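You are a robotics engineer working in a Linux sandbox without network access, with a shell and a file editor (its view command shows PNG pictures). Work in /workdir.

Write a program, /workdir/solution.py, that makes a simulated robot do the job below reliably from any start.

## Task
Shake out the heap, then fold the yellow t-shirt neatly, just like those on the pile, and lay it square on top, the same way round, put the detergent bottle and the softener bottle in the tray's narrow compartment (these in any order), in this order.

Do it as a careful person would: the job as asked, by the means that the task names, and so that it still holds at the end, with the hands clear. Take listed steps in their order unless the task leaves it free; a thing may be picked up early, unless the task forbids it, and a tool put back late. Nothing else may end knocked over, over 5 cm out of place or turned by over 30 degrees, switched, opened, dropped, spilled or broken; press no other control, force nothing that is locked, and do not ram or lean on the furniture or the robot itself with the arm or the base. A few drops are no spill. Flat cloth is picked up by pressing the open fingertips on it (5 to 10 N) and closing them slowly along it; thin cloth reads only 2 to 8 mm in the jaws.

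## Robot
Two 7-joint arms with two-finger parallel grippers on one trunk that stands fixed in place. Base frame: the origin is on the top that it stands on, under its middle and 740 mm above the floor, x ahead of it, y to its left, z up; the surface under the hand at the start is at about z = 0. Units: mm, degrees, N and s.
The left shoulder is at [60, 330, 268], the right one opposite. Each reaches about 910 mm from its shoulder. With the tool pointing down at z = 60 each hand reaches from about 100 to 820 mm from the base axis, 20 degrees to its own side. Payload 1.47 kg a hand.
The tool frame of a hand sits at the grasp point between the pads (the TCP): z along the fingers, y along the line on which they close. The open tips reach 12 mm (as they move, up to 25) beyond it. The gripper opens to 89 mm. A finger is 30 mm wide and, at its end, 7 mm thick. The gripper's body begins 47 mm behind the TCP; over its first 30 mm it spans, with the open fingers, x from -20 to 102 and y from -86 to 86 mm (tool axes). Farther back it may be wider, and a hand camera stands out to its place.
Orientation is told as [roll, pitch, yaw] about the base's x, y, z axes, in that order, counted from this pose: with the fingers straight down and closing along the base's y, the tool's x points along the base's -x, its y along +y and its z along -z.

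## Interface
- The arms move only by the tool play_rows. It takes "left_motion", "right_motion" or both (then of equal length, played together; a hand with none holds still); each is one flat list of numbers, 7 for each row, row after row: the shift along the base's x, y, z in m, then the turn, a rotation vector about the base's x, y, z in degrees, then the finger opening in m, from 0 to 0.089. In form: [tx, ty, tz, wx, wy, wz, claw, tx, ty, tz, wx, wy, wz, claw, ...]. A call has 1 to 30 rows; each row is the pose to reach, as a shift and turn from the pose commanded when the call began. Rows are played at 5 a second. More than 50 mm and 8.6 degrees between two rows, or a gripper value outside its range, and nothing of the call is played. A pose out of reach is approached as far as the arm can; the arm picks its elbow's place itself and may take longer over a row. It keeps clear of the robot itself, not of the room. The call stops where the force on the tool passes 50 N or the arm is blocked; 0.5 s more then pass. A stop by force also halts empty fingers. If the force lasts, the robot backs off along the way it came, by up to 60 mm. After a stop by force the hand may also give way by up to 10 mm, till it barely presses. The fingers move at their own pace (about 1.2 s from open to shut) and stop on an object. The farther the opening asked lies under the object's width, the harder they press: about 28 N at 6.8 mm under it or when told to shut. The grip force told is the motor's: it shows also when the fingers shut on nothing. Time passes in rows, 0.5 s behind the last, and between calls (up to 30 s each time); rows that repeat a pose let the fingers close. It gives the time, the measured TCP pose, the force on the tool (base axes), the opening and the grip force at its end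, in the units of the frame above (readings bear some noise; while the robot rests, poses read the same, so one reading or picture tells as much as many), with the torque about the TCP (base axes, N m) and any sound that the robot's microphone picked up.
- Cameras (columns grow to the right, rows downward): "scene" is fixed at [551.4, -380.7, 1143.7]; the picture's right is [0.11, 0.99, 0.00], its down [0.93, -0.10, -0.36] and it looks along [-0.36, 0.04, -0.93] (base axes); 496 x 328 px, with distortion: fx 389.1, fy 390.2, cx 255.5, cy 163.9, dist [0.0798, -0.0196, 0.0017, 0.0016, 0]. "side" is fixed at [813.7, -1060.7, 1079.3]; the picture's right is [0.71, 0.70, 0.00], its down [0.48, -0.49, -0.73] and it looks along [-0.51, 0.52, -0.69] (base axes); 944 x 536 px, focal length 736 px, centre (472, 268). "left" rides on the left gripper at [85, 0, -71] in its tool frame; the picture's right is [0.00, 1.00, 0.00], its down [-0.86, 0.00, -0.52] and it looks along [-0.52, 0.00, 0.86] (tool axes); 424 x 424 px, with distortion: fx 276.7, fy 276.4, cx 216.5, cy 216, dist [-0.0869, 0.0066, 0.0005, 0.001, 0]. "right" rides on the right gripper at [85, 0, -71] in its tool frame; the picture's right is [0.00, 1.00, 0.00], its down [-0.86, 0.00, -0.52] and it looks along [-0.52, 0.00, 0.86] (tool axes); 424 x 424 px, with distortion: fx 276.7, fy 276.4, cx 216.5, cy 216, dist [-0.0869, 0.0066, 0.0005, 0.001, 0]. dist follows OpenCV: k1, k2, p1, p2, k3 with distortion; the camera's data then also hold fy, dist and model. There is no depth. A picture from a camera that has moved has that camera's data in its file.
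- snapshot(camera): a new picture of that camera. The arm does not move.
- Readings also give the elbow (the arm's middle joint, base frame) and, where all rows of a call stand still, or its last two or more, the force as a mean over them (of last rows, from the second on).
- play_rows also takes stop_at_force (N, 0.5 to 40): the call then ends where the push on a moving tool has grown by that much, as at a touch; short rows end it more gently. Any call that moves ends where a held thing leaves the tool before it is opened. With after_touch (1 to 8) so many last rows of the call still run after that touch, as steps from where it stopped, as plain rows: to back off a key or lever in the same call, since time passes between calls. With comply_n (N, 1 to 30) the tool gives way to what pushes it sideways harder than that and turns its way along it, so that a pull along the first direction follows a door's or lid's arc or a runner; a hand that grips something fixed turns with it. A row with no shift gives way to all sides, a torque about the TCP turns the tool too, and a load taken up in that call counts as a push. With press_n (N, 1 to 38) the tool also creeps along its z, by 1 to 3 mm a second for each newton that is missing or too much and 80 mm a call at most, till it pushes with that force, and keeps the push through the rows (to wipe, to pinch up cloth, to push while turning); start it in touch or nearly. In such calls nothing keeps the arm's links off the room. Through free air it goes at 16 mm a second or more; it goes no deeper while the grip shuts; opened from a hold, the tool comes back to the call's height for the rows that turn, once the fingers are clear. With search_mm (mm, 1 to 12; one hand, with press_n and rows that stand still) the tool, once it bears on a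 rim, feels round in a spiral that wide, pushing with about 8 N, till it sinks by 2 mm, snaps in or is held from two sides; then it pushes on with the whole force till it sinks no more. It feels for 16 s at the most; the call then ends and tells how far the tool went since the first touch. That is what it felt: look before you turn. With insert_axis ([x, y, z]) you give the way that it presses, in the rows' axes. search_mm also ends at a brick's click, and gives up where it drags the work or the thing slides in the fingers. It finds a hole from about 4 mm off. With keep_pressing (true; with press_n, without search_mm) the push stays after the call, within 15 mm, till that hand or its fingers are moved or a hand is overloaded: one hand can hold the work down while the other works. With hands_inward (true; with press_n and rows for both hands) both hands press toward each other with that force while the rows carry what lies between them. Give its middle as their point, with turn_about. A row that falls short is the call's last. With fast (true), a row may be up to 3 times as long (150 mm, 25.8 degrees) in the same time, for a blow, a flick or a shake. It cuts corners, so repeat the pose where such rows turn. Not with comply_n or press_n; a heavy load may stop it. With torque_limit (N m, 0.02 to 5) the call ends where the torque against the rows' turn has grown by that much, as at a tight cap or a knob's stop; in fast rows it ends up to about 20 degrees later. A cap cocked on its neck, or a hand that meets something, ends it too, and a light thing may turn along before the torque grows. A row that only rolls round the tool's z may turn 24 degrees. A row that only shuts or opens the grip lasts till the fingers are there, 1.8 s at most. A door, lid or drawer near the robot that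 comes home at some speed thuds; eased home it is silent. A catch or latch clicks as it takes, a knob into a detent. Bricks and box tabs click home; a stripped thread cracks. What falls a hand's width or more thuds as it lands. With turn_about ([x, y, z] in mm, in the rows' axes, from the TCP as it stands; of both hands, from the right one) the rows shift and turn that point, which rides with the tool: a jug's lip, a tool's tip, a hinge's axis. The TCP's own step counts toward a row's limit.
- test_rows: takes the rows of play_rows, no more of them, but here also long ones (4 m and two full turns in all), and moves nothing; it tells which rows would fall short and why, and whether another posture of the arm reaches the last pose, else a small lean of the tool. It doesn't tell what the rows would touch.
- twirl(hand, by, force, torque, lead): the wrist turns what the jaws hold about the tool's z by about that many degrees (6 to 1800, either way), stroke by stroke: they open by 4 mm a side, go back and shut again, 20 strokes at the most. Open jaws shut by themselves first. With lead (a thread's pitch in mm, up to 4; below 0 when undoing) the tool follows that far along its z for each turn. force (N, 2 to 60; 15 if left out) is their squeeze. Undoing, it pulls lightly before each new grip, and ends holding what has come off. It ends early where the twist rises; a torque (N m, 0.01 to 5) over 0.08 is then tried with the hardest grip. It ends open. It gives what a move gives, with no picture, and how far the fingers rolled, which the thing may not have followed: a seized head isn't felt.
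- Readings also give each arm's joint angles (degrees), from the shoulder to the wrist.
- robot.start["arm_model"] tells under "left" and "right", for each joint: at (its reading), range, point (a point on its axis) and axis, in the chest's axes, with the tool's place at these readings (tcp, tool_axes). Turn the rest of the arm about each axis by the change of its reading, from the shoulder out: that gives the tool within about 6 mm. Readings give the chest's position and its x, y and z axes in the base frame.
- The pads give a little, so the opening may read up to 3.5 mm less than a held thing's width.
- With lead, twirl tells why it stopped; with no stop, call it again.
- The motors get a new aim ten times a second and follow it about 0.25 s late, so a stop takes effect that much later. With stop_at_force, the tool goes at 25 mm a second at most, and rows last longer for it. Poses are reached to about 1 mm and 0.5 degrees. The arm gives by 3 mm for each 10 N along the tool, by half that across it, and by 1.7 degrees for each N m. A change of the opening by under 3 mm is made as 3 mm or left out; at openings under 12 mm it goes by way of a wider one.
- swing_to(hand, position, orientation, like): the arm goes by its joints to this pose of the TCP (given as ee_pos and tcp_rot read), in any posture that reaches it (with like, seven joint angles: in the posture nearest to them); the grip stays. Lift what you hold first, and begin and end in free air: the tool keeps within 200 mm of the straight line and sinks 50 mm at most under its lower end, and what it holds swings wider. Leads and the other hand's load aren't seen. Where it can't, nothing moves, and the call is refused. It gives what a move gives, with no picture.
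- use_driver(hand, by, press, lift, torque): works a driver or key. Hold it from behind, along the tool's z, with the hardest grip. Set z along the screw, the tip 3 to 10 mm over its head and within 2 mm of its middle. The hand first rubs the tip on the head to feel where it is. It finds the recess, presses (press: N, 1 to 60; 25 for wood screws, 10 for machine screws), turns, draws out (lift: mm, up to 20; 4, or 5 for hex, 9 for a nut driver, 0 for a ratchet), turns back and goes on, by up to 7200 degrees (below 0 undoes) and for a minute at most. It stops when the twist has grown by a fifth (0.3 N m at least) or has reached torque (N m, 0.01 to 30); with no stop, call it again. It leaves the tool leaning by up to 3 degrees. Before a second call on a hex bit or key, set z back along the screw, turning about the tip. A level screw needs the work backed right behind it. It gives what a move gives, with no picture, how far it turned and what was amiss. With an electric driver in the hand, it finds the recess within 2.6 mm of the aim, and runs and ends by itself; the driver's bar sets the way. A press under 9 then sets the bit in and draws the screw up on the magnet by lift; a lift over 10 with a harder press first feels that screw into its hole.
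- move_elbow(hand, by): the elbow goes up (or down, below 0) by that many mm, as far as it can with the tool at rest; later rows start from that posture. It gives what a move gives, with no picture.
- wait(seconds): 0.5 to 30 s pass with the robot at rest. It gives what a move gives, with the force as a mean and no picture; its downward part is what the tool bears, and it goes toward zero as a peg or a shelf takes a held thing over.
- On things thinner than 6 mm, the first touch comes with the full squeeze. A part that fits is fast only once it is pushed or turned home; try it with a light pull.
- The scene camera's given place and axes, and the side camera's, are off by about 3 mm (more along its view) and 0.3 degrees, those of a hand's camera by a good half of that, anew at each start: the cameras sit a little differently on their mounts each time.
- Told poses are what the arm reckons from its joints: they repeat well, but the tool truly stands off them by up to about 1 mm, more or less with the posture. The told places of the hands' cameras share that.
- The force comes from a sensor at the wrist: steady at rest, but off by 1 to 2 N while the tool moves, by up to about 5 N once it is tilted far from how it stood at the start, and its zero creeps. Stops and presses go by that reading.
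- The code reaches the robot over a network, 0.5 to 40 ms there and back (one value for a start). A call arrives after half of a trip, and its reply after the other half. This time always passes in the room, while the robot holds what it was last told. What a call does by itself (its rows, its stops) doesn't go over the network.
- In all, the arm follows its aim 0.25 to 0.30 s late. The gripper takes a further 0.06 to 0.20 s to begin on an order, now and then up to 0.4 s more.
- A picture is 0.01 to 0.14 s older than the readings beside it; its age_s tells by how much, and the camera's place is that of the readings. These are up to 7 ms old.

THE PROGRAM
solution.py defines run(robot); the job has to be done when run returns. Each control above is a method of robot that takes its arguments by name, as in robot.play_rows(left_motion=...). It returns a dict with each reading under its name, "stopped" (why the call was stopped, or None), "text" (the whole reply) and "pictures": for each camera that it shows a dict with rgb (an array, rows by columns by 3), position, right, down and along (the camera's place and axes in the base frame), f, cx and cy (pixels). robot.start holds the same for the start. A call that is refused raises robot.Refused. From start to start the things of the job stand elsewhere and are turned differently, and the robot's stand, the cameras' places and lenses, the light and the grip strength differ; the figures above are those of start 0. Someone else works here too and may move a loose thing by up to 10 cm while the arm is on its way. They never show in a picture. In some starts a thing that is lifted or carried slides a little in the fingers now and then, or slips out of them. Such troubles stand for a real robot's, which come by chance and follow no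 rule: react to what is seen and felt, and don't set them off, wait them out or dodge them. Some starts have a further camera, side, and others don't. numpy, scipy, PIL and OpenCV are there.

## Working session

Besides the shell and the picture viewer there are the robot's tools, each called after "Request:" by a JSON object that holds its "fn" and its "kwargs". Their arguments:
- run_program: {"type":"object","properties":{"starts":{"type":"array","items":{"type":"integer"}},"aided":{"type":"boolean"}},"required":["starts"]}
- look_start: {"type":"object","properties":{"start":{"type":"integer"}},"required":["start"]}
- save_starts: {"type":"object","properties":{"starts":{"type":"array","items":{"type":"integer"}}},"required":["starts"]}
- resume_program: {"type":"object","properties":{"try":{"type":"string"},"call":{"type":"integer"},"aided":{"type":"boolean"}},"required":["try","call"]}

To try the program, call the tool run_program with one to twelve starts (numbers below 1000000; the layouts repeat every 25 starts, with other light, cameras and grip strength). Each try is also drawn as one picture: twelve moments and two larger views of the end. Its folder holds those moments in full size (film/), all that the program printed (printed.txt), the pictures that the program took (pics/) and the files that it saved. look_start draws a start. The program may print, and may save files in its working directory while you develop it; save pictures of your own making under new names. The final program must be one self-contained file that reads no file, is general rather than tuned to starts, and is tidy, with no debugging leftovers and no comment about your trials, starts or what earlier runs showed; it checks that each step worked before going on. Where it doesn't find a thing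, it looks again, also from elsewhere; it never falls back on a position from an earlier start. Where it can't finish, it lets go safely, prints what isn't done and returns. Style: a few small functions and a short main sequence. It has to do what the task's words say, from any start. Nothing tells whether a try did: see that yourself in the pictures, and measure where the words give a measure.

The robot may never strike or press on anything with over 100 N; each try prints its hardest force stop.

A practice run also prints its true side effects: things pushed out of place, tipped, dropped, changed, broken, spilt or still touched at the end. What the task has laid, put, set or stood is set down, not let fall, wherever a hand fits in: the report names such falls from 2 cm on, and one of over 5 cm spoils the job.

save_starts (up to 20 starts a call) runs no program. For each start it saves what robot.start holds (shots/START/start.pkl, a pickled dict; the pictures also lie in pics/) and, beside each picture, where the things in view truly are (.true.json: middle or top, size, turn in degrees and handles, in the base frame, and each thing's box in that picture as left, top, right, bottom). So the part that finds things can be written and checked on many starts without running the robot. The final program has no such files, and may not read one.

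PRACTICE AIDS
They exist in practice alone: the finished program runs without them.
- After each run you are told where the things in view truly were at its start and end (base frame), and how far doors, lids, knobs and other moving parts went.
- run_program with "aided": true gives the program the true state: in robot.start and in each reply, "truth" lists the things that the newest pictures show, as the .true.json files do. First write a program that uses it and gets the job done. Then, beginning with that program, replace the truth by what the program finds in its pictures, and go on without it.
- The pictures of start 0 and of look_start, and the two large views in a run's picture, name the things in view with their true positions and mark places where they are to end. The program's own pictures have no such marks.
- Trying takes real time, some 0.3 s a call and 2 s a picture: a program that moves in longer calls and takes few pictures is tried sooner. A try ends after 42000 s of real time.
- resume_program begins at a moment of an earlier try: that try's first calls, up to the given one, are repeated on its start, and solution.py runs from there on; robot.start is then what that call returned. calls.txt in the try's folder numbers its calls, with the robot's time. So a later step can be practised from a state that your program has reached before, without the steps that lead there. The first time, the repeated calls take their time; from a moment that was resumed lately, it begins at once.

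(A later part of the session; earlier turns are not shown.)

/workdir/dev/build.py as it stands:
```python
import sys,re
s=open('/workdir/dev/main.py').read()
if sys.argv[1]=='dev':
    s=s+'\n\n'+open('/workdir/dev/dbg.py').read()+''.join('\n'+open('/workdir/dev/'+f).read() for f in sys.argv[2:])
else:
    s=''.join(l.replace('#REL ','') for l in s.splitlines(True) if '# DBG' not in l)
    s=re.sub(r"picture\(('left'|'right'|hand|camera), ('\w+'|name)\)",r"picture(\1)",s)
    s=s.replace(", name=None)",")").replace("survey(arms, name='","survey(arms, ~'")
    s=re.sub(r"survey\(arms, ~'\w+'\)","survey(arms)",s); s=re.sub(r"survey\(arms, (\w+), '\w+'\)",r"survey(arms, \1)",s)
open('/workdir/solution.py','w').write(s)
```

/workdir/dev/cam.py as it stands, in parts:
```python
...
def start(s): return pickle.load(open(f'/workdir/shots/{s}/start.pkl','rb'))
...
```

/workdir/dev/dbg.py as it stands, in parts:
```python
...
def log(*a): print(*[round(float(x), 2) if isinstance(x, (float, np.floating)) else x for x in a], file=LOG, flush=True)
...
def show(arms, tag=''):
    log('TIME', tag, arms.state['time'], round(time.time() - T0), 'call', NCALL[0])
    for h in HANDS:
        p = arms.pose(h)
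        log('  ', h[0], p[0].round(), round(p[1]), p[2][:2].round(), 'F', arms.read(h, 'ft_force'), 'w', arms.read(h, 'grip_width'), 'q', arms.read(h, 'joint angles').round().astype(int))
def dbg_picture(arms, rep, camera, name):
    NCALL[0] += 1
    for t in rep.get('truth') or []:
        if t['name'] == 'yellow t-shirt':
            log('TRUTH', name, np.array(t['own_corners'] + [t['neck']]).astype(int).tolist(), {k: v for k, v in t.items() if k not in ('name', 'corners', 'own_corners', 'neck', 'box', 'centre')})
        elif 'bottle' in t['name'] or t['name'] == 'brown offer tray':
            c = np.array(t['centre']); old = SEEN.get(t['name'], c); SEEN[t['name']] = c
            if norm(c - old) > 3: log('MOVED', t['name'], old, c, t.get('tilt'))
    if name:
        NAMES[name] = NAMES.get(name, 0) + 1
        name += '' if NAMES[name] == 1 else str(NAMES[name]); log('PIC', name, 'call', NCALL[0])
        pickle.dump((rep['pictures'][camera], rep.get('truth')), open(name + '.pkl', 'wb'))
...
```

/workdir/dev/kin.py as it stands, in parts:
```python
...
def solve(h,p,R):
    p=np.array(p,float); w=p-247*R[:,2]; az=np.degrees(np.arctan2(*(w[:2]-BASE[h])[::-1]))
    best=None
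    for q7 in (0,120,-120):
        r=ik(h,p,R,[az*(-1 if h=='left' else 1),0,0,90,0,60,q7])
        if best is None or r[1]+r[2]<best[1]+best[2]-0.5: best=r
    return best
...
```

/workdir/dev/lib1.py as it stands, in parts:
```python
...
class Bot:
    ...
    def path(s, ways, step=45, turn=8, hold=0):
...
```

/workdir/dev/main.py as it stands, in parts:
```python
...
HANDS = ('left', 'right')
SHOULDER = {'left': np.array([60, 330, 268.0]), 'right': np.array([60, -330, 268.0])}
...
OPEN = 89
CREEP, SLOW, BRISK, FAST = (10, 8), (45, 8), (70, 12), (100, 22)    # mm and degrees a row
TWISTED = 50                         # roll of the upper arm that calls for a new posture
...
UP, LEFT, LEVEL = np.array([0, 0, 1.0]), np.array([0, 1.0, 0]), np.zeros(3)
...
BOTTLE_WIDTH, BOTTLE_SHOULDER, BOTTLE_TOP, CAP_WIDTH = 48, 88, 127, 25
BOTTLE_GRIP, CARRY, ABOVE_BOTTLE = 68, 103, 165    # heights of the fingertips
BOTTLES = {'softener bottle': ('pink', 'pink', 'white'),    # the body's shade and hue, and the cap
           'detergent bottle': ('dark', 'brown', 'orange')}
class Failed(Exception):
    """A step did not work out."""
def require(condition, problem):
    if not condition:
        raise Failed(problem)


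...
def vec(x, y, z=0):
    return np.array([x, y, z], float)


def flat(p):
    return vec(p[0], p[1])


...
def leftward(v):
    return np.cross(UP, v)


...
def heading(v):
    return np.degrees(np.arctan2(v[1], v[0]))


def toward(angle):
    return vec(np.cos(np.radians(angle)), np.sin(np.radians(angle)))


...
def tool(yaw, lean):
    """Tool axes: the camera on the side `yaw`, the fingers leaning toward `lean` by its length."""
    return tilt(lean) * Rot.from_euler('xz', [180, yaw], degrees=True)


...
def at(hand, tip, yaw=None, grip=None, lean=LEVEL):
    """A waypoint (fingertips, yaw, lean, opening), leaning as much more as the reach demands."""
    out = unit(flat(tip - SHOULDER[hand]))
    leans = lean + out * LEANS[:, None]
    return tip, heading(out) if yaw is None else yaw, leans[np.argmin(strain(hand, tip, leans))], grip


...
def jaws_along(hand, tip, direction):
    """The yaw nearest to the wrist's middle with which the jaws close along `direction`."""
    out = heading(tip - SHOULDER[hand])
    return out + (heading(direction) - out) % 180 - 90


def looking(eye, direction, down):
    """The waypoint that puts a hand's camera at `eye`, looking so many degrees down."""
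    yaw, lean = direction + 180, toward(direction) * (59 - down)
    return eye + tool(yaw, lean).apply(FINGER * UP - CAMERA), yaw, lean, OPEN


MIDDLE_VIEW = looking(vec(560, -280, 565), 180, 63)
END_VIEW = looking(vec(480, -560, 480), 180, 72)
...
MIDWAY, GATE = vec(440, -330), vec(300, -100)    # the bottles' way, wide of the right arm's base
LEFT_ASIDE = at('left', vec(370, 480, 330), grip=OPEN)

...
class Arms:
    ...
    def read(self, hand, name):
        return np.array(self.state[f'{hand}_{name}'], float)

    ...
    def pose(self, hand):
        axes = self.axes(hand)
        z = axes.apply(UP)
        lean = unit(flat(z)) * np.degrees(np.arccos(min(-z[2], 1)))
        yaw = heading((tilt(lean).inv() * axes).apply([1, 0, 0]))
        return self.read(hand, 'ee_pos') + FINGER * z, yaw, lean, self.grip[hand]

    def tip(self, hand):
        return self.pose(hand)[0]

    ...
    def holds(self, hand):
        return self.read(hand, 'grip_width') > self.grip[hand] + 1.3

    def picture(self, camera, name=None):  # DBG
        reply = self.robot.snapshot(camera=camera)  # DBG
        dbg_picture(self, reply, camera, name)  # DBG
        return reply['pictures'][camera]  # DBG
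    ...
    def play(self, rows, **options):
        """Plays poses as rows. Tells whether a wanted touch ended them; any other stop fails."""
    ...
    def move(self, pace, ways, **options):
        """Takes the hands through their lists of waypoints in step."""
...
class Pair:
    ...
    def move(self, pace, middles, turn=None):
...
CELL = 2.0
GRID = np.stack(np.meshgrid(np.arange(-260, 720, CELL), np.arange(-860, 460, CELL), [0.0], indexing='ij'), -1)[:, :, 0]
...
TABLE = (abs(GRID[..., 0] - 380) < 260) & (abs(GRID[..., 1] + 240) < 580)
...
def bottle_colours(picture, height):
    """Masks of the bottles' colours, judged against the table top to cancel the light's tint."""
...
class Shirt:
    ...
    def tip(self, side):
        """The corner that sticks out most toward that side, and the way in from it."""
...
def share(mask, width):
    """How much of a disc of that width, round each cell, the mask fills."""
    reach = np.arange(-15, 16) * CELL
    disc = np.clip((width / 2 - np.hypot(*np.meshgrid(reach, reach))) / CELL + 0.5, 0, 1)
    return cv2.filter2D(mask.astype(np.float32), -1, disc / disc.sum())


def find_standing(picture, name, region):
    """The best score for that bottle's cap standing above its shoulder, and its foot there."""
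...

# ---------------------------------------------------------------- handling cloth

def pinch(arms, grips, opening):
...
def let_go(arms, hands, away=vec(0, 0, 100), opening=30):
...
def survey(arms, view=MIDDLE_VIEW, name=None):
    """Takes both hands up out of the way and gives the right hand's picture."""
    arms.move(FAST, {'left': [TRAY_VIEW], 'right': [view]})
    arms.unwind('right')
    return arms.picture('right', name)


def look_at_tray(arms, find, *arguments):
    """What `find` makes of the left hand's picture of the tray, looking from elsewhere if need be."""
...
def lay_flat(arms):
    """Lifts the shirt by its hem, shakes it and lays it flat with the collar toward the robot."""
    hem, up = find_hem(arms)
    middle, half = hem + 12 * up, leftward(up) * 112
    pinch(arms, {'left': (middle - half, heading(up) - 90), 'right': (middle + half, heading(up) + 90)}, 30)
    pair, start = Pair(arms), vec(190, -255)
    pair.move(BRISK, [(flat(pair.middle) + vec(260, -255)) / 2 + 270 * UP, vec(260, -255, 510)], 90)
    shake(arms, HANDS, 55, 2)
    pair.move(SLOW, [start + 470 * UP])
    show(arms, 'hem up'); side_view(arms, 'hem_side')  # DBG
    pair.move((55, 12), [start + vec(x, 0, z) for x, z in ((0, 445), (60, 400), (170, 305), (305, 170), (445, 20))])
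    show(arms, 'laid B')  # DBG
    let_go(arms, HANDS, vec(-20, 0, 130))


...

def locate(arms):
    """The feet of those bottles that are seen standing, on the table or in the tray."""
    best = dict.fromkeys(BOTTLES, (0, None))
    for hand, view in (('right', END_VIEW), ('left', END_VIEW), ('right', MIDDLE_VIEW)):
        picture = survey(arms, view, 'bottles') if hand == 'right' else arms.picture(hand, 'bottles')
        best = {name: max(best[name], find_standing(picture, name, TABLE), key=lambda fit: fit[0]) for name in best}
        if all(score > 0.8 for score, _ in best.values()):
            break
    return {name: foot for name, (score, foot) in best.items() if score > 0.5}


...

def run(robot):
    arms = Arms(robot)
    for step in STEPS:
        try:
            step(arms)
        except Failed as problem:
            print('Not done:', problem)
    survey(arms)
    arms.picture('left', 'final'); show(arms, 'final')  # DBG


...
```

View /workdir/dev/v.png

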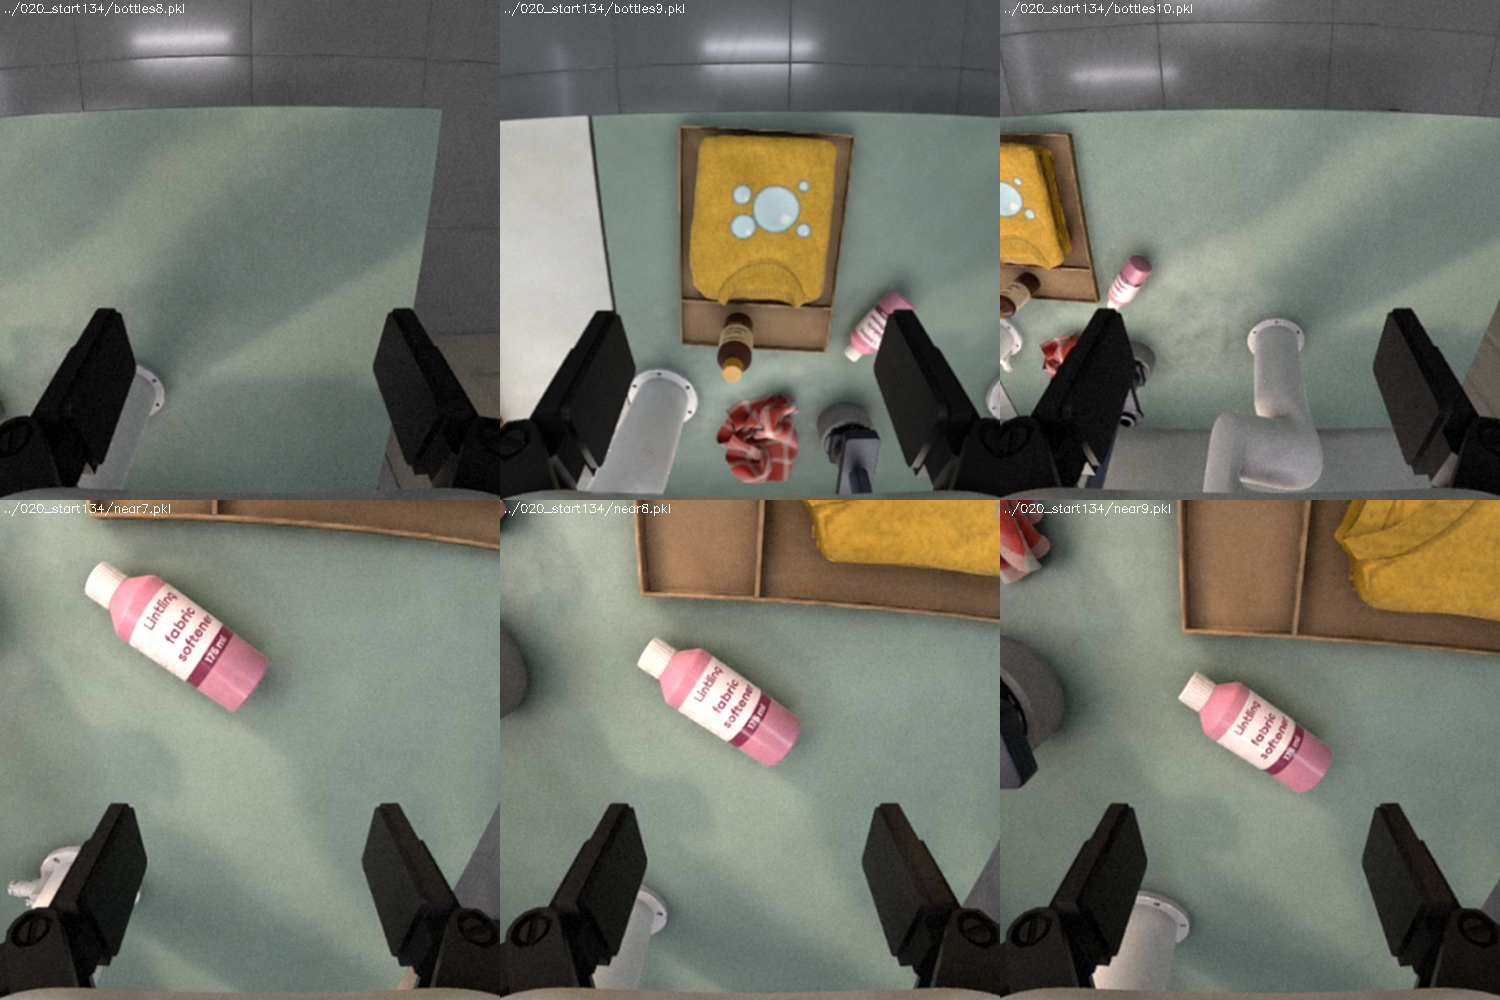

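```bash
cd /workdir/dev; cp main.py main_020.py; python3 - <<'EOF'
s=open('main.py').read()
def rep(a,b):
    global s
    assert s.count(a)==1,(s.count(a),a)
    s=s.replace(a,b)
# hem
rep("middle, half = hem + 12 * up, leftward(up) * 112","middle, half = hem + 30 * up, leftward(up) * 112")
rep("vec(260, -255, 510)], 90)","vec(260, -255, 490)], 90)")
rep("[start + 470 * UP]","[start + 450 * UP]")
rep("((0, 445), (60, 400), (170, 305), (305, 170), (445, 20))","((0, 424), (60, 379), (170, 284), (305, 149), (424, 20))")
rep("let_go(arms, HANDS, vec(-20, 0, 130))","let_go(arms, HANDS, vec(-110, 0, 130))")
# lying finder
rep('''# ---------------------------------------------------------------- handling cloth
''','''def find_lying(picture, name, region):
    """The best score for that bottle lying, its middle there and the direction of its cap."""
    body, _, cap = BOTTLES[name]
    colours = bottle_colours(picture, BOTTLE_WIDTH / 2 + 6)
    parts = {54: share(colours[cap], CAP_WIDTH) / 0.8, 33: share(colours[body], CAP_WIDTH) / 0.7, -44: share(colours[body], BOTTLE_WIDTH) / 0.7}
    best = 0, LEVEL, LEVEL
    for axis in map(toward, range(0, 360, 4)):
        fits = [np.roll(fit, np.round(-place * axis[:2] / CELL).astype(int), (0, 1)) for place, fit in parts.items()]
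        score = np.prod(fits, 0) * region
        if score.max() > best[0]:
            best = score.max(), GRID[score >= 0.99 * score.max()].mean(0), axis
    log('lying', name, best[0], best[1], heading(best[2]))  # DBG
    return best


# ---------------------------------------------------------------- handling cloth
''')
i=s.index('def locate(arms):'); j=s.index('def run(robot):')
s=s[:i]+'''def look_around(arms):
    return [survey(arms, END_VIEW, 'bottles'), arms.picture('left', 'bottles'), survey(arms, MIDDLE_VIEW, 'bottles')]


def locate(pictures, find):
    """What `find` tells of each bottle in the picture where it fits best, if it fits well enough."""
    best = {name: max((find(picture, name, TABLE) for picture in pictures), key=lambda fit: fit[0]) for name in BOTTLES}
    return {name: fit[1] for name, fit in best.items() if fit[0] > 0.5}


def look_closely(arms, name, place, radius):
    """The foot of the bottle that should stand within that radius, under the right hand."""
    score, foot = find_standing(arms.picture('right', 'near'), name, norm(GRID - place, axis=-1) < radius)
    require(score > 0.3, f'the {name} does not stand where it should')
    return foot


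def make_room(arms, place):
    """Takes the left hand away if the right one is to work near the tray."""
    if place[1] > MIDWAY[1]:
        arms.move(FAST, {'left': [LEFT_ASIDE], 'right': [at('right', MIDWAY + 300 * UP)]})


def grip_bottle(arms):
    arms.play({'right': [(*arms.pose('right')[:3], BOTTLE_WIDTH + play) for play in (8, -8, -8)]})
    show(arms, 'gripped')  # DBG
    require(arms.holds('right'), 'the fingers missed it')


def take_bottle(arms, name, foot, others):
    """Grips the bottle from above, with the jaws clear of the others, and lifts it a little."""
    make_room(arms, foot)
    near = [other - foot for other in others if norm(other - foot) < 130]
    yaw = jaws_along('right', foot, leftward(near[0]) if near else vec(1, 0))
    for _ in range(5):
        arms.move(FAST, {'right': [at('right', foot + ABOVE_BOTTLE * UP, yaw, BOTTLE_WIDTH + 34)]})
        aim, foot = foot, look_closely(arms, name, foot, 150)
        if norm(foot - aim) < 10:
            break
    blocked = arms.move(SLOW, {'right': [at('right', foot + z * UP, yaw) for z in (ABOVE_BOTTLE - 25, BOTTLE_GRIP)]}, stop_at_force=6)
    require(not blocked, 'the fingers met something on their way down')
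    grip_bottle(arms)
    arms.move(SLOW, {'right': [at('right', foot + CARRY * UP, yaw)]})


def carry(arms, points):
    """Carries the bottle low, with the jaws closing across its way so they cannot push it over."""
    for point in points:
        here = flat(arms.tip('right'))
        if norm(point - here) > 10:
            yaw = jaws_along('right', (here + point) / 2, leftward(point - here))
            arms.move(GENTLE, {'right': [at('right', end + CARRY * UP, yaw) for end in (here, point)]})
    require(arms.holds('right'), 'it left the hand')


def stand_in_tray(arms, name, offset):
    """Carries the held bottle to the narrow compartment and stands it that far left of the middle."""
    here = flat(arms.tip('right'))
    carry(arms, [point for point in (MIDWAY, GATE) if point[1] > here[1] + 50] or [vec(here[0], GATE[1])])
    tray, along = look_at_tray(arms, find_tray)
    slot = tray + leftward(along) * offset
    arms.move(FAST, {'left': [LEFT_ASIDE]})
    carry(arms, [tray - 170 * leftward(along), slot])
    set_down(arms)
    look_closely(arms, name, slot, 20)


def set_down(arms):
    """Lowers a held bottle till it stands, lets go and rises clear of it."""
    here = flat(arms.tip('right'))
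    if arms.holds('right') and arms.grip['right'] < BOTTLE_WIDTH:
        arms.move(CREEP, {'right': [(here + 10 * UP, None, None, None)]}, stop_at_force=3)
        show(arms, 'down')  # DBG
    arms.play({'right': [(*arms.pose('right')[:3], BOTTLE_WIDTH + play) for play in (12, 32)]})
    arms.move(SLOW, {'right': [(here + (ABOVE_BOTTLE + 25) * UP, None, None, None)]})


def stand_up(arms, name, place):
    """Looks straight down at the bottle. If it lies, stands it on the free table and says so."""
    make_room(arms, place)
    arms.move(FAST, {'right': [looking(place + 400 * UP, heading(SHOULDER['right'] - place), 85)]})
    score, middle, axis = find_lying(arms.picture('right', 'over'), name, norm(GRID - place, axis=-1) < 120)
    if score < 0.5:
        return False
    high, low = (at('right', middle + z * UP, heading(axis), BOTTLE_WIDTH + 28, -20 * axis) for z in (ABOVE_BOTTLE + 35, 11))
    arms.move(FAST, {'right': [high, (middle + 65 * UP, *low[1:])]})
    if arms.move(SLOW, {'right': [low]}, stop_at_force=6):
        arms.move(SLOW, {'right': [(arms.tip('right') + 5 * UP, None, None, None)]})
    grip_bottle(arms)
    arms.move(SLOW, {'right': [(middle + 50 * UP, None, None, None)] + [(FREE_SPOT + z * UP, 90, lean * LEFT, None) for z, lean in ((50, -20), (100, 70))]})
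    show(arms, 'upright')  # DBG
    set_down(arms)
    return True


def stow_bottles(arms):
    """Stands both bottles in the narrow compartment, always the one nearer to it first."""
    waiting, slots, mishap = set(BOTTLES), [28, -62], False
    for _ in range(BOTTLE_ATTEMPTS):
        try:
            pictures = look_around(arms)
            suspects = locate(pictures, find_lying) if mishap else {}
            fallen = {name for name, place in suspects.items() if stand_up(arms, name, place)}
            waiting, mishap = waiting | fallen, False
            if fallen:
                continue
            feet = locate(pictures, find_standing)
            require(waiting & set(feet), 'no bottle is to be seen')
            name = max(waiting & set(feet), key=lambda name: feet[name][1] + 0.3 * feet[name][0])
            take_bottle(arms, name, feet.pop(name), feet.values())
            stand_in_tray(arms, name, slots[-len(waiting)])
            waiting.remove(name)
        except Failed as problem:
            print('Going for a bottle again:', problem)
            log('FAILED', problem); show(arms, 'failed')  # DBG
            mishap = True
            if arms.tip('right')[2] < ABOVE_BOTTLE:
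                set_down(arms)
        if not waiting:
            return
    raise Failed(f'the {" and the ".join(waiting)} could not be put in the tray')


'''+s[j:]
rep("CREEP, SLOW, BRISK, FAST = (10, 8), (45, 8), (70, 12), (100, 22)","CREEP, GENTLE, SLOW, BRISK, FAST = (10, 8), (35, 8), (45, 8), (70, 12), (100, 22)")
rep("LEFT_ASIDE = at(","FREE_SPOT = vec(380, -170)\nLEFT_ASIDE = at(")
open('main.py','w').write(s)
EOF
cat > topple.py <<'EOF'
import zlib
def topple(arms):
    rng = np.random.default_rng(zlib.crc32(arms.robot.start['pictures']['scene']['rgb'].tobytes()))
    feet = locate(look_around(arms), find_standing)
    name = list(BOTTLES)[rng.integers(2)]
    goal = [vec(330, -480), vec(400, -330), vec(330, -180), vec(260, -90), vec(380, -120)][rng.integers(5)]
    log('TOPPLE', name, goal)
    try:
        take_bottle(arms, name, feet.pop(name), feet.values())
        carry(arms, [vec(arms.tip('right')[0], -540), goal])
    except Failed as e:
        log('topple fail', e)
    set_down(arms)
    foot = locate(look_around(arms), find_standing)[name]
    d = toward(rng.uniform(0, 360))
    if foot[0] + 200 * d[0] > 520: d = -d
    make_room(arms, foot)
    yaw = jaws_along('right', foot, leftward(d))
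    arms.move(FAST, {'right': [at('right', foot - 50 * d + z * UP, yaw, 0) for z in (200, 95)]})
    arms.move(SLOW, {'right': [at('right', foot + 40 * d + z * UP, yaw, 0) for z in (95, 200)]})
    arms.move(SLOW, {'right': [(None, None, None, OPEN)]})
    log('TOPPLED', heading(d))
STEPS = topple, stow_bottles
BOTTLE_ATTEMPTS = 9
EOF
python3 - <<'EOF'
s=open('/workdir/dev/dbg.py').read()
s=s.replace("log('MOVED', t['name'], old, c, t.get('tilt'))","log('MOVED', t['name'], old, c, t.get('tilt'), t.get('yaw'))")
open('/workdir/dev/dbg.py','w').write(s)
EOF
python3 build.py dev topple.py; cat fake3.py | head -100
python3 - <<'EOF'
import sys; sys.path.insert(0,'/workdir/dev')
import numpy as np, kin
np.set_printoptions(suppress=True,linewidth=200)
src=open('/workdir/dev/main.py').read(); exec(src)
for p,yaw,lean in [(vec(380,-170,100),90,70*LEFT),(vec(380,-170,55),90,70*LEFT),(vec(380,-170,190),90,70*LEFT),(vec(380,-170,50),90,-20*LEFT),(vec(420,-170,55),90,70*LEFT)]:
    w=at('right',p,yaw,None,lean); R=tool(yaw,w[2]); print(w[2]); kin.show('right',p-25*R.apply(UP),R.as_matrix())
EOF
```

```text
"""Kinematics-only stand-in: row limits, reach, elbow, arm-arm clearance."""
import sys, os, pickle, json, numpy as np, cv2
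sys.path.insert(0,'/workdir/dev')
import kin, cam
from scipy.spatial.transform import Rotation as Rot
class Refused(Exception): pass
def spheres(h,q,w):
    p,R,P,A=kin.fk(h,q); S=[]
    def seg(a,b,r,tag,n=5):
        for t in np.linspace(0,1,n): S.append((*(a+(b-a)*t),r,tag))
    sh=np.r_[kin.BASE[h],268]; j6=p-247*R[:,2]
    seg(sh*[1,1,0],sh*[1,1,.6],50,0); seg(sh,sh,72,1,1); seg(sh,P[3],55,2,6)
    a5=A[4]*np.sign(A[4]@(j6-P[3])); w5=P[4]+a5*((j6-P[4])@a5)
    seg(P[3],w5-a5*250,55,3,3); seg(w5-a5*250,w5,46,4,7); seg(w5,j6,52,5,3); seg(j6,p-130*R[:,2],42,6,4)
    for y in (-22,22): seg(p+R@[0,y,-130],p+R@[0,y,-85],34,7,2)
    for y in (-1,1): seg(p+R@[0,y*(32+w*.35),-65],p+R@[0,y*(w/2+2),12],16,8,4)
    seg(p+R@[92,0,-83],p+R@[50,0,-100],27,9,3)
    return np.array(S)
class Fake:
    Refused=Refused
    def __init__(s,k):
        s.start=cam.start(k); s.start['truth']=list(cam.things(k).values()); s.t=0; s.n=0
        s.q={h:np.array(s.start[h+'_joint angles']) for h in ('left','right')}
        s.w={h:89. for h in s.q}; s.pose={h:kin.fk(h,s.q[h])[:2] for h in s.q}
    def read(s):
        d={'time':round(s.t,1),'stopped':None,'text':'time','pictures':{}}
        for h in s.q:
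            p,R=s.pose[h]
            d.update({h+'_ee_pos':p.round(1).tolist(),h+'_tcp_rot':Rot.from_matrix(R@kin.R0.T).as_euler('xyz',degrees=True).round(1).tolist(),h+'_ft_force':[0,(2 if h=='right' else -2),0],h+'_grip_width':(46.5 if s.w[h]==40 else max(s.w[h],5)),h+'_finger_force':0,h+'_joint angles':s.q[h].round(1).tolist()})
        return d
    def snapshot(s,camera):
        s.n+=1; d=s.read(); d['pictures']={camera:s.start['pictures'][camera]}; d['truth']=s.start['truth']; return d
    def swing_to(s,**kw): print('swing',kw); return s.read()
    def wait(s,seconds): s.t+=seconds; return s.read()
    def play_rows(s,left_motion=None,right_motion=None,fast=False,**kw):
        s.n+=1; k=3 if fast else 1; M={h:np.array(m).reshape(-1,7) for h,m in (('left',left_motion),('right',right_motion)) if m is not None}
        P0=dict(s.pose); msg={}; n=len(next(iter(M.values()))); assert n<=30 and all(len(m)==n for m in M.values()); worst=12
        for i in range(n):
            for h,m in M.items():
                r=m[i]; p=P0[h][0]+r[:3]*1000; R=Rot.from_rotvec(r[3:6],degrees=True).as_matrix()@P0[h][1]; pp,RR=s.pose[h]
                a=np.degrees(Rot.from_matrix(R@RR.T).magnitude())
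                if np.linalg.norm(p-pp)>50*k or a>8.6*k: msg[h,'row']=(i,np.linalg.norm(p-pp),a)
                s.q[h],e,ea,P=kin.ik(h,p,R,s.q[h],it=10); s.pose[h]=(p,R); s.w[h]=r[6]*1000
                if e>4 or ea>2: msg[h,'short']=(i,p.round(),round(e),round(ea),s.q[h].round())
                if P[3][0]<-48 and P[3][0]<msg.get((h,'elbow'),(0,0,[0]))[2][0]: msg[h,'elbow']=(i,p.round(),P[3].round(),s.q[h].round())
                if abs(s.q[h][6])>165 or s.q[h][3]>176 or abs(s.q[h][4])>120: msg[h,'limit']=(i,p.round(),s.q[h].round())
            a,b=[spheres(h,s.q[h],s.w[h]) for h in s.q]
            D=np.linalg.norm(a[:,None,:3]-b[None,:,:3],axis=2)-a[:,None,3]-b[None,:,3]; u,v=np.unravel_index(D.argmin(),D.shape)
            if D.min()<worst+13: 
                if 'near' not in msg or D.min()<msg['near'][1]: msg['near']=(i,round(D.min()),'parts',a[u,4],b[v,4],s.pose['left'][0].round(),s.pose['right'][0].round())
        f=sys._getframe(1); tr=[]
        while f and f.f_code.co_name!='run': tr.append(f'{f.f_code.co_name}:{f.f_lineno}'); f=f.f_back
        for a,b in msg.items(): print('call',s.n,[t for t in tr if t.split(':')[0] not in('play','move','call','play_rows')][:2],a,*b)
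        s.t+=n*.2+.5+(4 if 'press_n' in kw else 0)
        return s.read()

if __name__=='__main__':
    os.makedirs('/tmp/f',exist_ok=True); os.chdir('/tmp/f'); np.set_printoptions(suppress=True,linewidth=200)
    g={}; exec(open('/workdir/solution.py').read(),g)
    old=g["Arms"].picture
    def picture(s,c,name=None):
        p=old(s,c,name); R='/workdir/runs/'
        if name=='heap': return cam.L(R+f'00{6 if k<12 else 7}_start{k}/heap.pkl')[0]
        if name=='find': return cam.L(R+f'00{6 if k<12 else 7}_start{k}/heap.pkl')[0]
        if name in('drag','A','B','C','end'): return cam.L(R+f'011_start{(52,59)[k%2]}/{name}.pkl')[0]
        if name=='tray': return cam.L(R+f'010_start{25+k%12}/pile.pkl')[0]
        return p
    g['Arms'].picture=picture; g['SHIRT_ATTEMPTS']=1
    g['find_standing']=lambda p,n,r=0: (1,g['flat'](cam.things(k)[n]['centre']))
    for k in map(int,sys.argv[1:]):
        f=Fake(k); print('start',k); g['run'](f); print('  time',round(f.t),'calls',f.n)
        t=open('log.txt').read()
        if 'Traceback' in t: print(t[t.index('Traceback'):][:2500]); break
[ 0. 70.  0.]
right [ 380. -193.  109.] q [  -2.   10.  -12.  148.   71.   78. -159.] err 0 0 elbow [ 160. -344.  548.] wrist [ 352. -401.  260.]
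[ 0. 70.  0.]
right [ 380. -193.   64.] q [  -2.   19.  -12.  146.   74.   77. -166.] err 0 0 elbow [ 206. -345.  527.] wrist [ 361. -400.  217.]
[ 0. 70.  0.]
right [ 380. -193.  199.] q [  -3.   -7.  -12.  150.   65.   82. -143.] err 0 0 elbow [  72. -341.  565.] wrist [ 334. -405.  340.]
[  0. -20.   0.]
right [ 380. -161.   73.] q [ 36.   4.  -0. 140. -21.  50. -38.] err 0 0 elbow [ 118. -288.  557.] wrist [ 333. -133.  326.]
[ 0. 70.  0.]
right [ 420. -193.   64.] q [  -3.   23.   -9.  139.   74.   78. -162.] err 0 0 elbow [ 223. -346.  516.] wrist [ 397. -401.  216.]
```

```bash
cd /workdir/dev; python3 - <<'EOF'
import sys; sys.path.insert(0,'/workdir/dev')
import numpy as np, kin
np.set_printoptions(suppress=True,linewidth=200)
src=open('/workdir/dev/main.py').read(); exec(src)
for p,yaw in [(vec(420,-140,55),60),(vec(420,-140,55),70),(vec(430,-110,55),55),(vec(400,-120,55),70),(vec(400,-520,55),-60),(vec(420,-480,55),-70)]:
    for z in (0,135):
        w=at('right',p+z*UP,yaw,None,70*toward(yaw)); R=tool(yaw,w[2]); print(yaw,(w[2]-70*toward(yaw)).round(),end=' '); kin.show('right',p+z*UP-25*R.apply(UP),R.as_matrix())
EOF
```

```text
60 [0. 0. 0.] right [ 408. -160.   64.] q [  86.  -97. -105.  164.   50.  -25. -155.] err 0 0 elbow [  90. -622.  220.] wrist [ 276. -325.  213.]
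60 [-7. -4.  0.] right [ 410. -160.  201.] q [  25.  -27.  -19.  163.   89.   42. -127.] err 0 0 elbow [ -12. -382.  552.] wrist [ 271. -313.  356.]
70 [0. 0. 0.] right [ 412. -162.   64.] q [  13.   15.  -17.  154.  103.   71. -167.] err 0 0 elbow [ 185. -317.  538.] wrist [ 326. -350.  218.]
70 [0. 0. 0.] right [ 412. -162.  199.] q [  15.  -18.  -18.  160.   88.   59. -140.] err 0 0 elbow [  24. -356.  562.] wrist [ 293. -345.  338.]
55 [0. 0. 0.] right [ 417. -129.   64.] q [  96. -103. -112.  167.   21.  -39. -132.] err 0 0 elbow [ 136. -605.  183.] wrist [ 247. -273.  196.]
55 [-9. -5.  0.] right [ 419. -129.  202.] q [  91.  -62.  -63.  164.   66.  -18. -112.] err 0 0 elbow [ 113. -575.  429.] wrist [ 257. -264.  350.]
70 [0. 0. 0.] right [ 392. -142.   64.] q [  22.   13.  -21.  158.  107.   71. -169.] err 0 0 elbow [ 174. -305.  542.] wrist [ 307. -331.  218.]
70 [-2. -1.  0.] right [ 392. -142.  199.] q [  23.  -23.  -20.  163.   89.   53. -137.] err 0 0 elbow [   3. -373.  557.] wrist [ 276. -323.  342.]
-60 [0. 0. 0.] right [ 388. -500.   64.] q [-82. -97. 107. 167. -49. -25. 155.] err 0 0 elbow [ 72. -37. 217.] wrist [ 257. -335.  213.]
-60 [-17.   9.   0.] right [ 393. -501.  204.] q [-19. -29.  11. 161. -72.  43. 106.] err 0 0 elbow [ -30. -288.  548.] wrist [ 268. -353.  375.]
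-70 [0. 0. 0.] right [ 412. -458.   64.] q [ -3.  16.  16. 153. -94.  73. 167.] err 0 0 elbow [ 188. -323.  537.] wrist [ 326. -270.  218.]
-70 [0. 0. 0.] right [ 412. -458.  199.] q [ -3. -16.  16. 159. -81.  66. 140.] err 0 0 elbow [  27. -314.  563.] wrist [ 293. -275.  338.]
```

```bash
cd /workdir/dev; python3 - <<'EOF'
import sys; sys.path.insert(0,'/workdir/dev')
import numpy as np, kin
np.set_printoptions(suppress=True,linewidth=200)
src=open('/workdir/dev/main.py').read(); exec(src)
for p in (vec(380,-200),vec(350,-300),vec(350,-420)):
  for yaw in (90,105,120,135,150,-100,-120,-140):
    q=None; out=[]
    for z,l in [(50,-20),(60,0),(70,20),(80,40),(90,55),(100,70),(55,70),(190,70)]:
        w=at('right',p+z*UP,yaw,None,l*toward(yaw)); R=tool(yaw,w[2]); t=p+z*UP-25*R.apply(UP)
        q,e,a,P=kin.solve('right',t,R.as_matrix()) if q is None else kin.ik('right',t,R.as_matrix(),q)
        out.append((q.round(),round(e),round(norm(w[2]-l*toward(yaw))),P[5].round()))
    print(p,yaw,out[0][0],*out[-2],out[-1][0],max(o[2] for o in out))
EOF
```

```text
[ 380. -200.    0.] 90 [ 32.   1.  -0. 144. -23.  48. -41.] [ -18.   20.   -0.  144.   67.   76. -165.] 0 0 [ 360. -430.  217.] [ -20.   -5.   -0.  148.   62.   86. -145.] 0
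[ 380. -200.    0.] 105 [ 33.  -2.  -0. 148. -28.  44. -50.] [ -15.   26.   -0.  133.   55.   81. -162.] 0 0 [ 417. -429.  216.] [ -17.    5.   -0.  135.   53.   94. -147.] 0
[ 380. -200.    0.] 120 [ 33.  -5.  -1. 152. -33.  38. -60.] [ -11.   32.   -0.  122.   45.   88. -161.] 0 0 [ 473. -413.  215.] [ -13.   14.   -0.  123.   45.  101. -149.] 0
[ 380. -200.    0.] 135 [ 31.  -8.  -1. 157. -39.  32. -71.] [  -6.   38.    0.  110.   36.   95. -161.] 0 0 [ 525. -381.  215.] [  -7.   22.   -0.  111.   37.  109. -152.] 0
[ 380. -200.    0.] 150 [ 28. -11.  -1. 161. -43.  25. -84.] [  -1.   44.    0.   99.   28.  103. -162.] 0 0 [ 568. -335.  216.] [  -2.   29.    0.   99.   30.  116. -155.] 0
[ 380. -200.    0.] -100 [ 15. -10.   1. 159.  42.  28.  79.] [ 47.  42.  -0. 103. -31. 100. 162.] 0 0 [396.  31. 216.] [ 48.  26.  -0. 104. -33. 113. 154.] 0
[ 380. -200.    0.] -120 [ 20. -13.   1. 164.  46.  18.  99.] [ 39.  48.  -0.  90. -21. 109. 165.] 0 0 [479.   9. 217.] [ 40.  35.  -0.  90. -23. 122. 160.] 0
[ 380. -200.    0.] -140 [ 25. -14.   2. 168.  40.   8. 128.] [ 30.  53.  -0.  81. -10. 115. 172.] 0 0 [549. -45. 219.] [ 31.  41.  -0.  79. -11. 129. 169.] 0
[ 350. -300.    0.] 90 [ 19. -12.  -0. 158. -28.  44. -49.] [ -36.   22.   -0.  140.   50.   81. -166.] 0 0 [ 331. -530.  217.] [ -38.   -1.   -0.  142.   47.   96. -150.] 0
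[ 350. -300.    0.] 105 [ 18. -16.  -0. 163. -33.  39. -60.] [ -31.   28.   -0.  130.   41.   87. -165.] 0 0 [ 390. -528.  217.] [ -33.    8.   -0.  131.   40.  102. -153.] 0
[ 350. -300.    0.] 120 [ 17. -20.  -1. 167. -38.  33. -72.] [ -25.   33.   -0.  120.   33.   93. -165.] 0 0 [ 448. -509.  217.] [ -26.   15.   -0.  120.   33.  108. -156.] 0
[ 350. -300.    0.] 135 [ 15. -21.  -1. 169. -35.  30. -91.] [ -18.   37.   -0.  111.   25.   98. -166.] 0 0 [ 500. -475.  217.] [ -19.   21.   -0.  111.   26.  113. -160.] 4
[ 350. -300.    0.] 150 [  13.  -22.   -2.  170.  -29.   28. -114.] [ -11.   41.    0.  104.   18.  103. -169.] 0 0 [ 542. -427.  218.] [ -12.   26.   -0.  103.   19.  118. -164.] 8
[ 350. -300.    0.] -100 [ -6. -17.   1. 165.  35.  36.  65.] [ 40.  30.   0. 125. -37.  89. 164.] 0 0 [370. -70. 217.] [ 41.  11.   0. 126. -37. 105. 154.] 0
[ 350. -300.    0.] -120 [ -4. -21.   1. 168.  36.  31.  86.] [ 31.  36.   0. 113. -27.  97. 166.] 0 0 [449. -91. 217.] [ 33.  20.   0. 113. -28. 112. 159.] 3
[ 350. -300.    0.] -140 [ -1. -22.   3. 170.  29.  28. 116.] [ 22.  41.  -0. 103. -17. 104. 170.] 0 0 [ 517. -142.  218.] [ 23.  27.   0. 102. -18. 119. 165.] 8
[ 350. -420.    0.] 90 [ -6. -15.  -1. 163. -36.  35. -66.] [ -50.   32.   -0.  122.   37.   91. -164.] 0 0 [ 329. -650.  217.] [ -51.   13.   -0.  123.   37.  105. -154.] 0
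[ 350. -420.    0.] 105 [ -9. -19.  -1. 167. -41.  29. -79.] [ -44.   37.   -0.  113.   29.   97. -165.] 0 0 [ 390. -648.  217.] [ -45.   20.   -0.  113.   30.  111. -157.] 0
[ 350. -420.    0.] 120 [ -10.  -20.   -2.  169.  -36.   26. -100.] [ -37.   41.    0.  104.   22.  102. -167.] 0 0 [ 450. -628.  218.] [ -38.   26.   -0.  104.   23.  117. -161.] 4
[ 350. -420.    0.] 135 [ -12.  -21.   -3.  170.  -28.   23. -124.] [ -30.   44.    0.   97.   14.  107. -171.] 0 0 [ 504. -591.  219.] [ -31.   30.    0.   96.   15.  122. -167.] 7
[ 350. -420.    0.] 150 [ -12.  -21.   -5.  170.  -17.   22. -152.] [ -24.   47.    1.   93.    6.  110. -175.] 0 0 [ 545. -540.  219.] [ -24.   33.    0.   92.    7.  125. -174.] 10
[ 350. -420.    0.] -100 [-29.  -9.   0. 156.  28.  44.  49.] [ 24.  23.   0. 139. -52.  81. 165.] 0 0 [ 371. -190.  217.] [ 26.  -0.   0. 141. -49.  95. 149.] 0
[ 350. -420.    0.] -120 [-29. -14.   1. 162.  35.  37.  63.] [ 17.  30.   0. 125. -40.  89. 164.] 0 0 [ 447. -210.  217.] [ 19.  11.   0. 126. -39. 103. 153.] 0
[ 350. -420.    0.] -140 [-26. -19.   1. 167.  41.  29.  79.] [  9.  37.   0. 112. -29.  97. 165.] 0 0 [ 514. -257.  217.] [ 10.  20.   0. 112. -30. 112. 157.] 0
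```

```bash
cd /workdir/dev; python3 - <<'EOF'
s=open('main.py').read()
def rep(a,b):
    global s
    assert s.count(a)==1,(s.count(a),a)
    s=s.replace(a,b)
rep("FREE_SPOT = vec(380, -170)","FREE_SPOT = vec(380, -200)")
rep("""    arms.move(SLOW, {'right': [(middle + 50 * UP, None, None, None)] + [(FREE_SPOT + z * UP, 90, lean * LEFT, None) for z, lean in ((50, -20), (100, 70))]})
""","""    turn = [(FREE_SPOT + z * UP, 120, lean * toward(120), None) for z, lean in ((45, -20), (85, 70))]
    arms.move(GENTLE, {'right': [(middle + 45 * UP, None, None, None), *turn]})
""")
open('main.py','w').write(s)
EOF
python3 build.py dev topple.py; python3 -m py_compile ../solution.py
```

```text
(no output)
```

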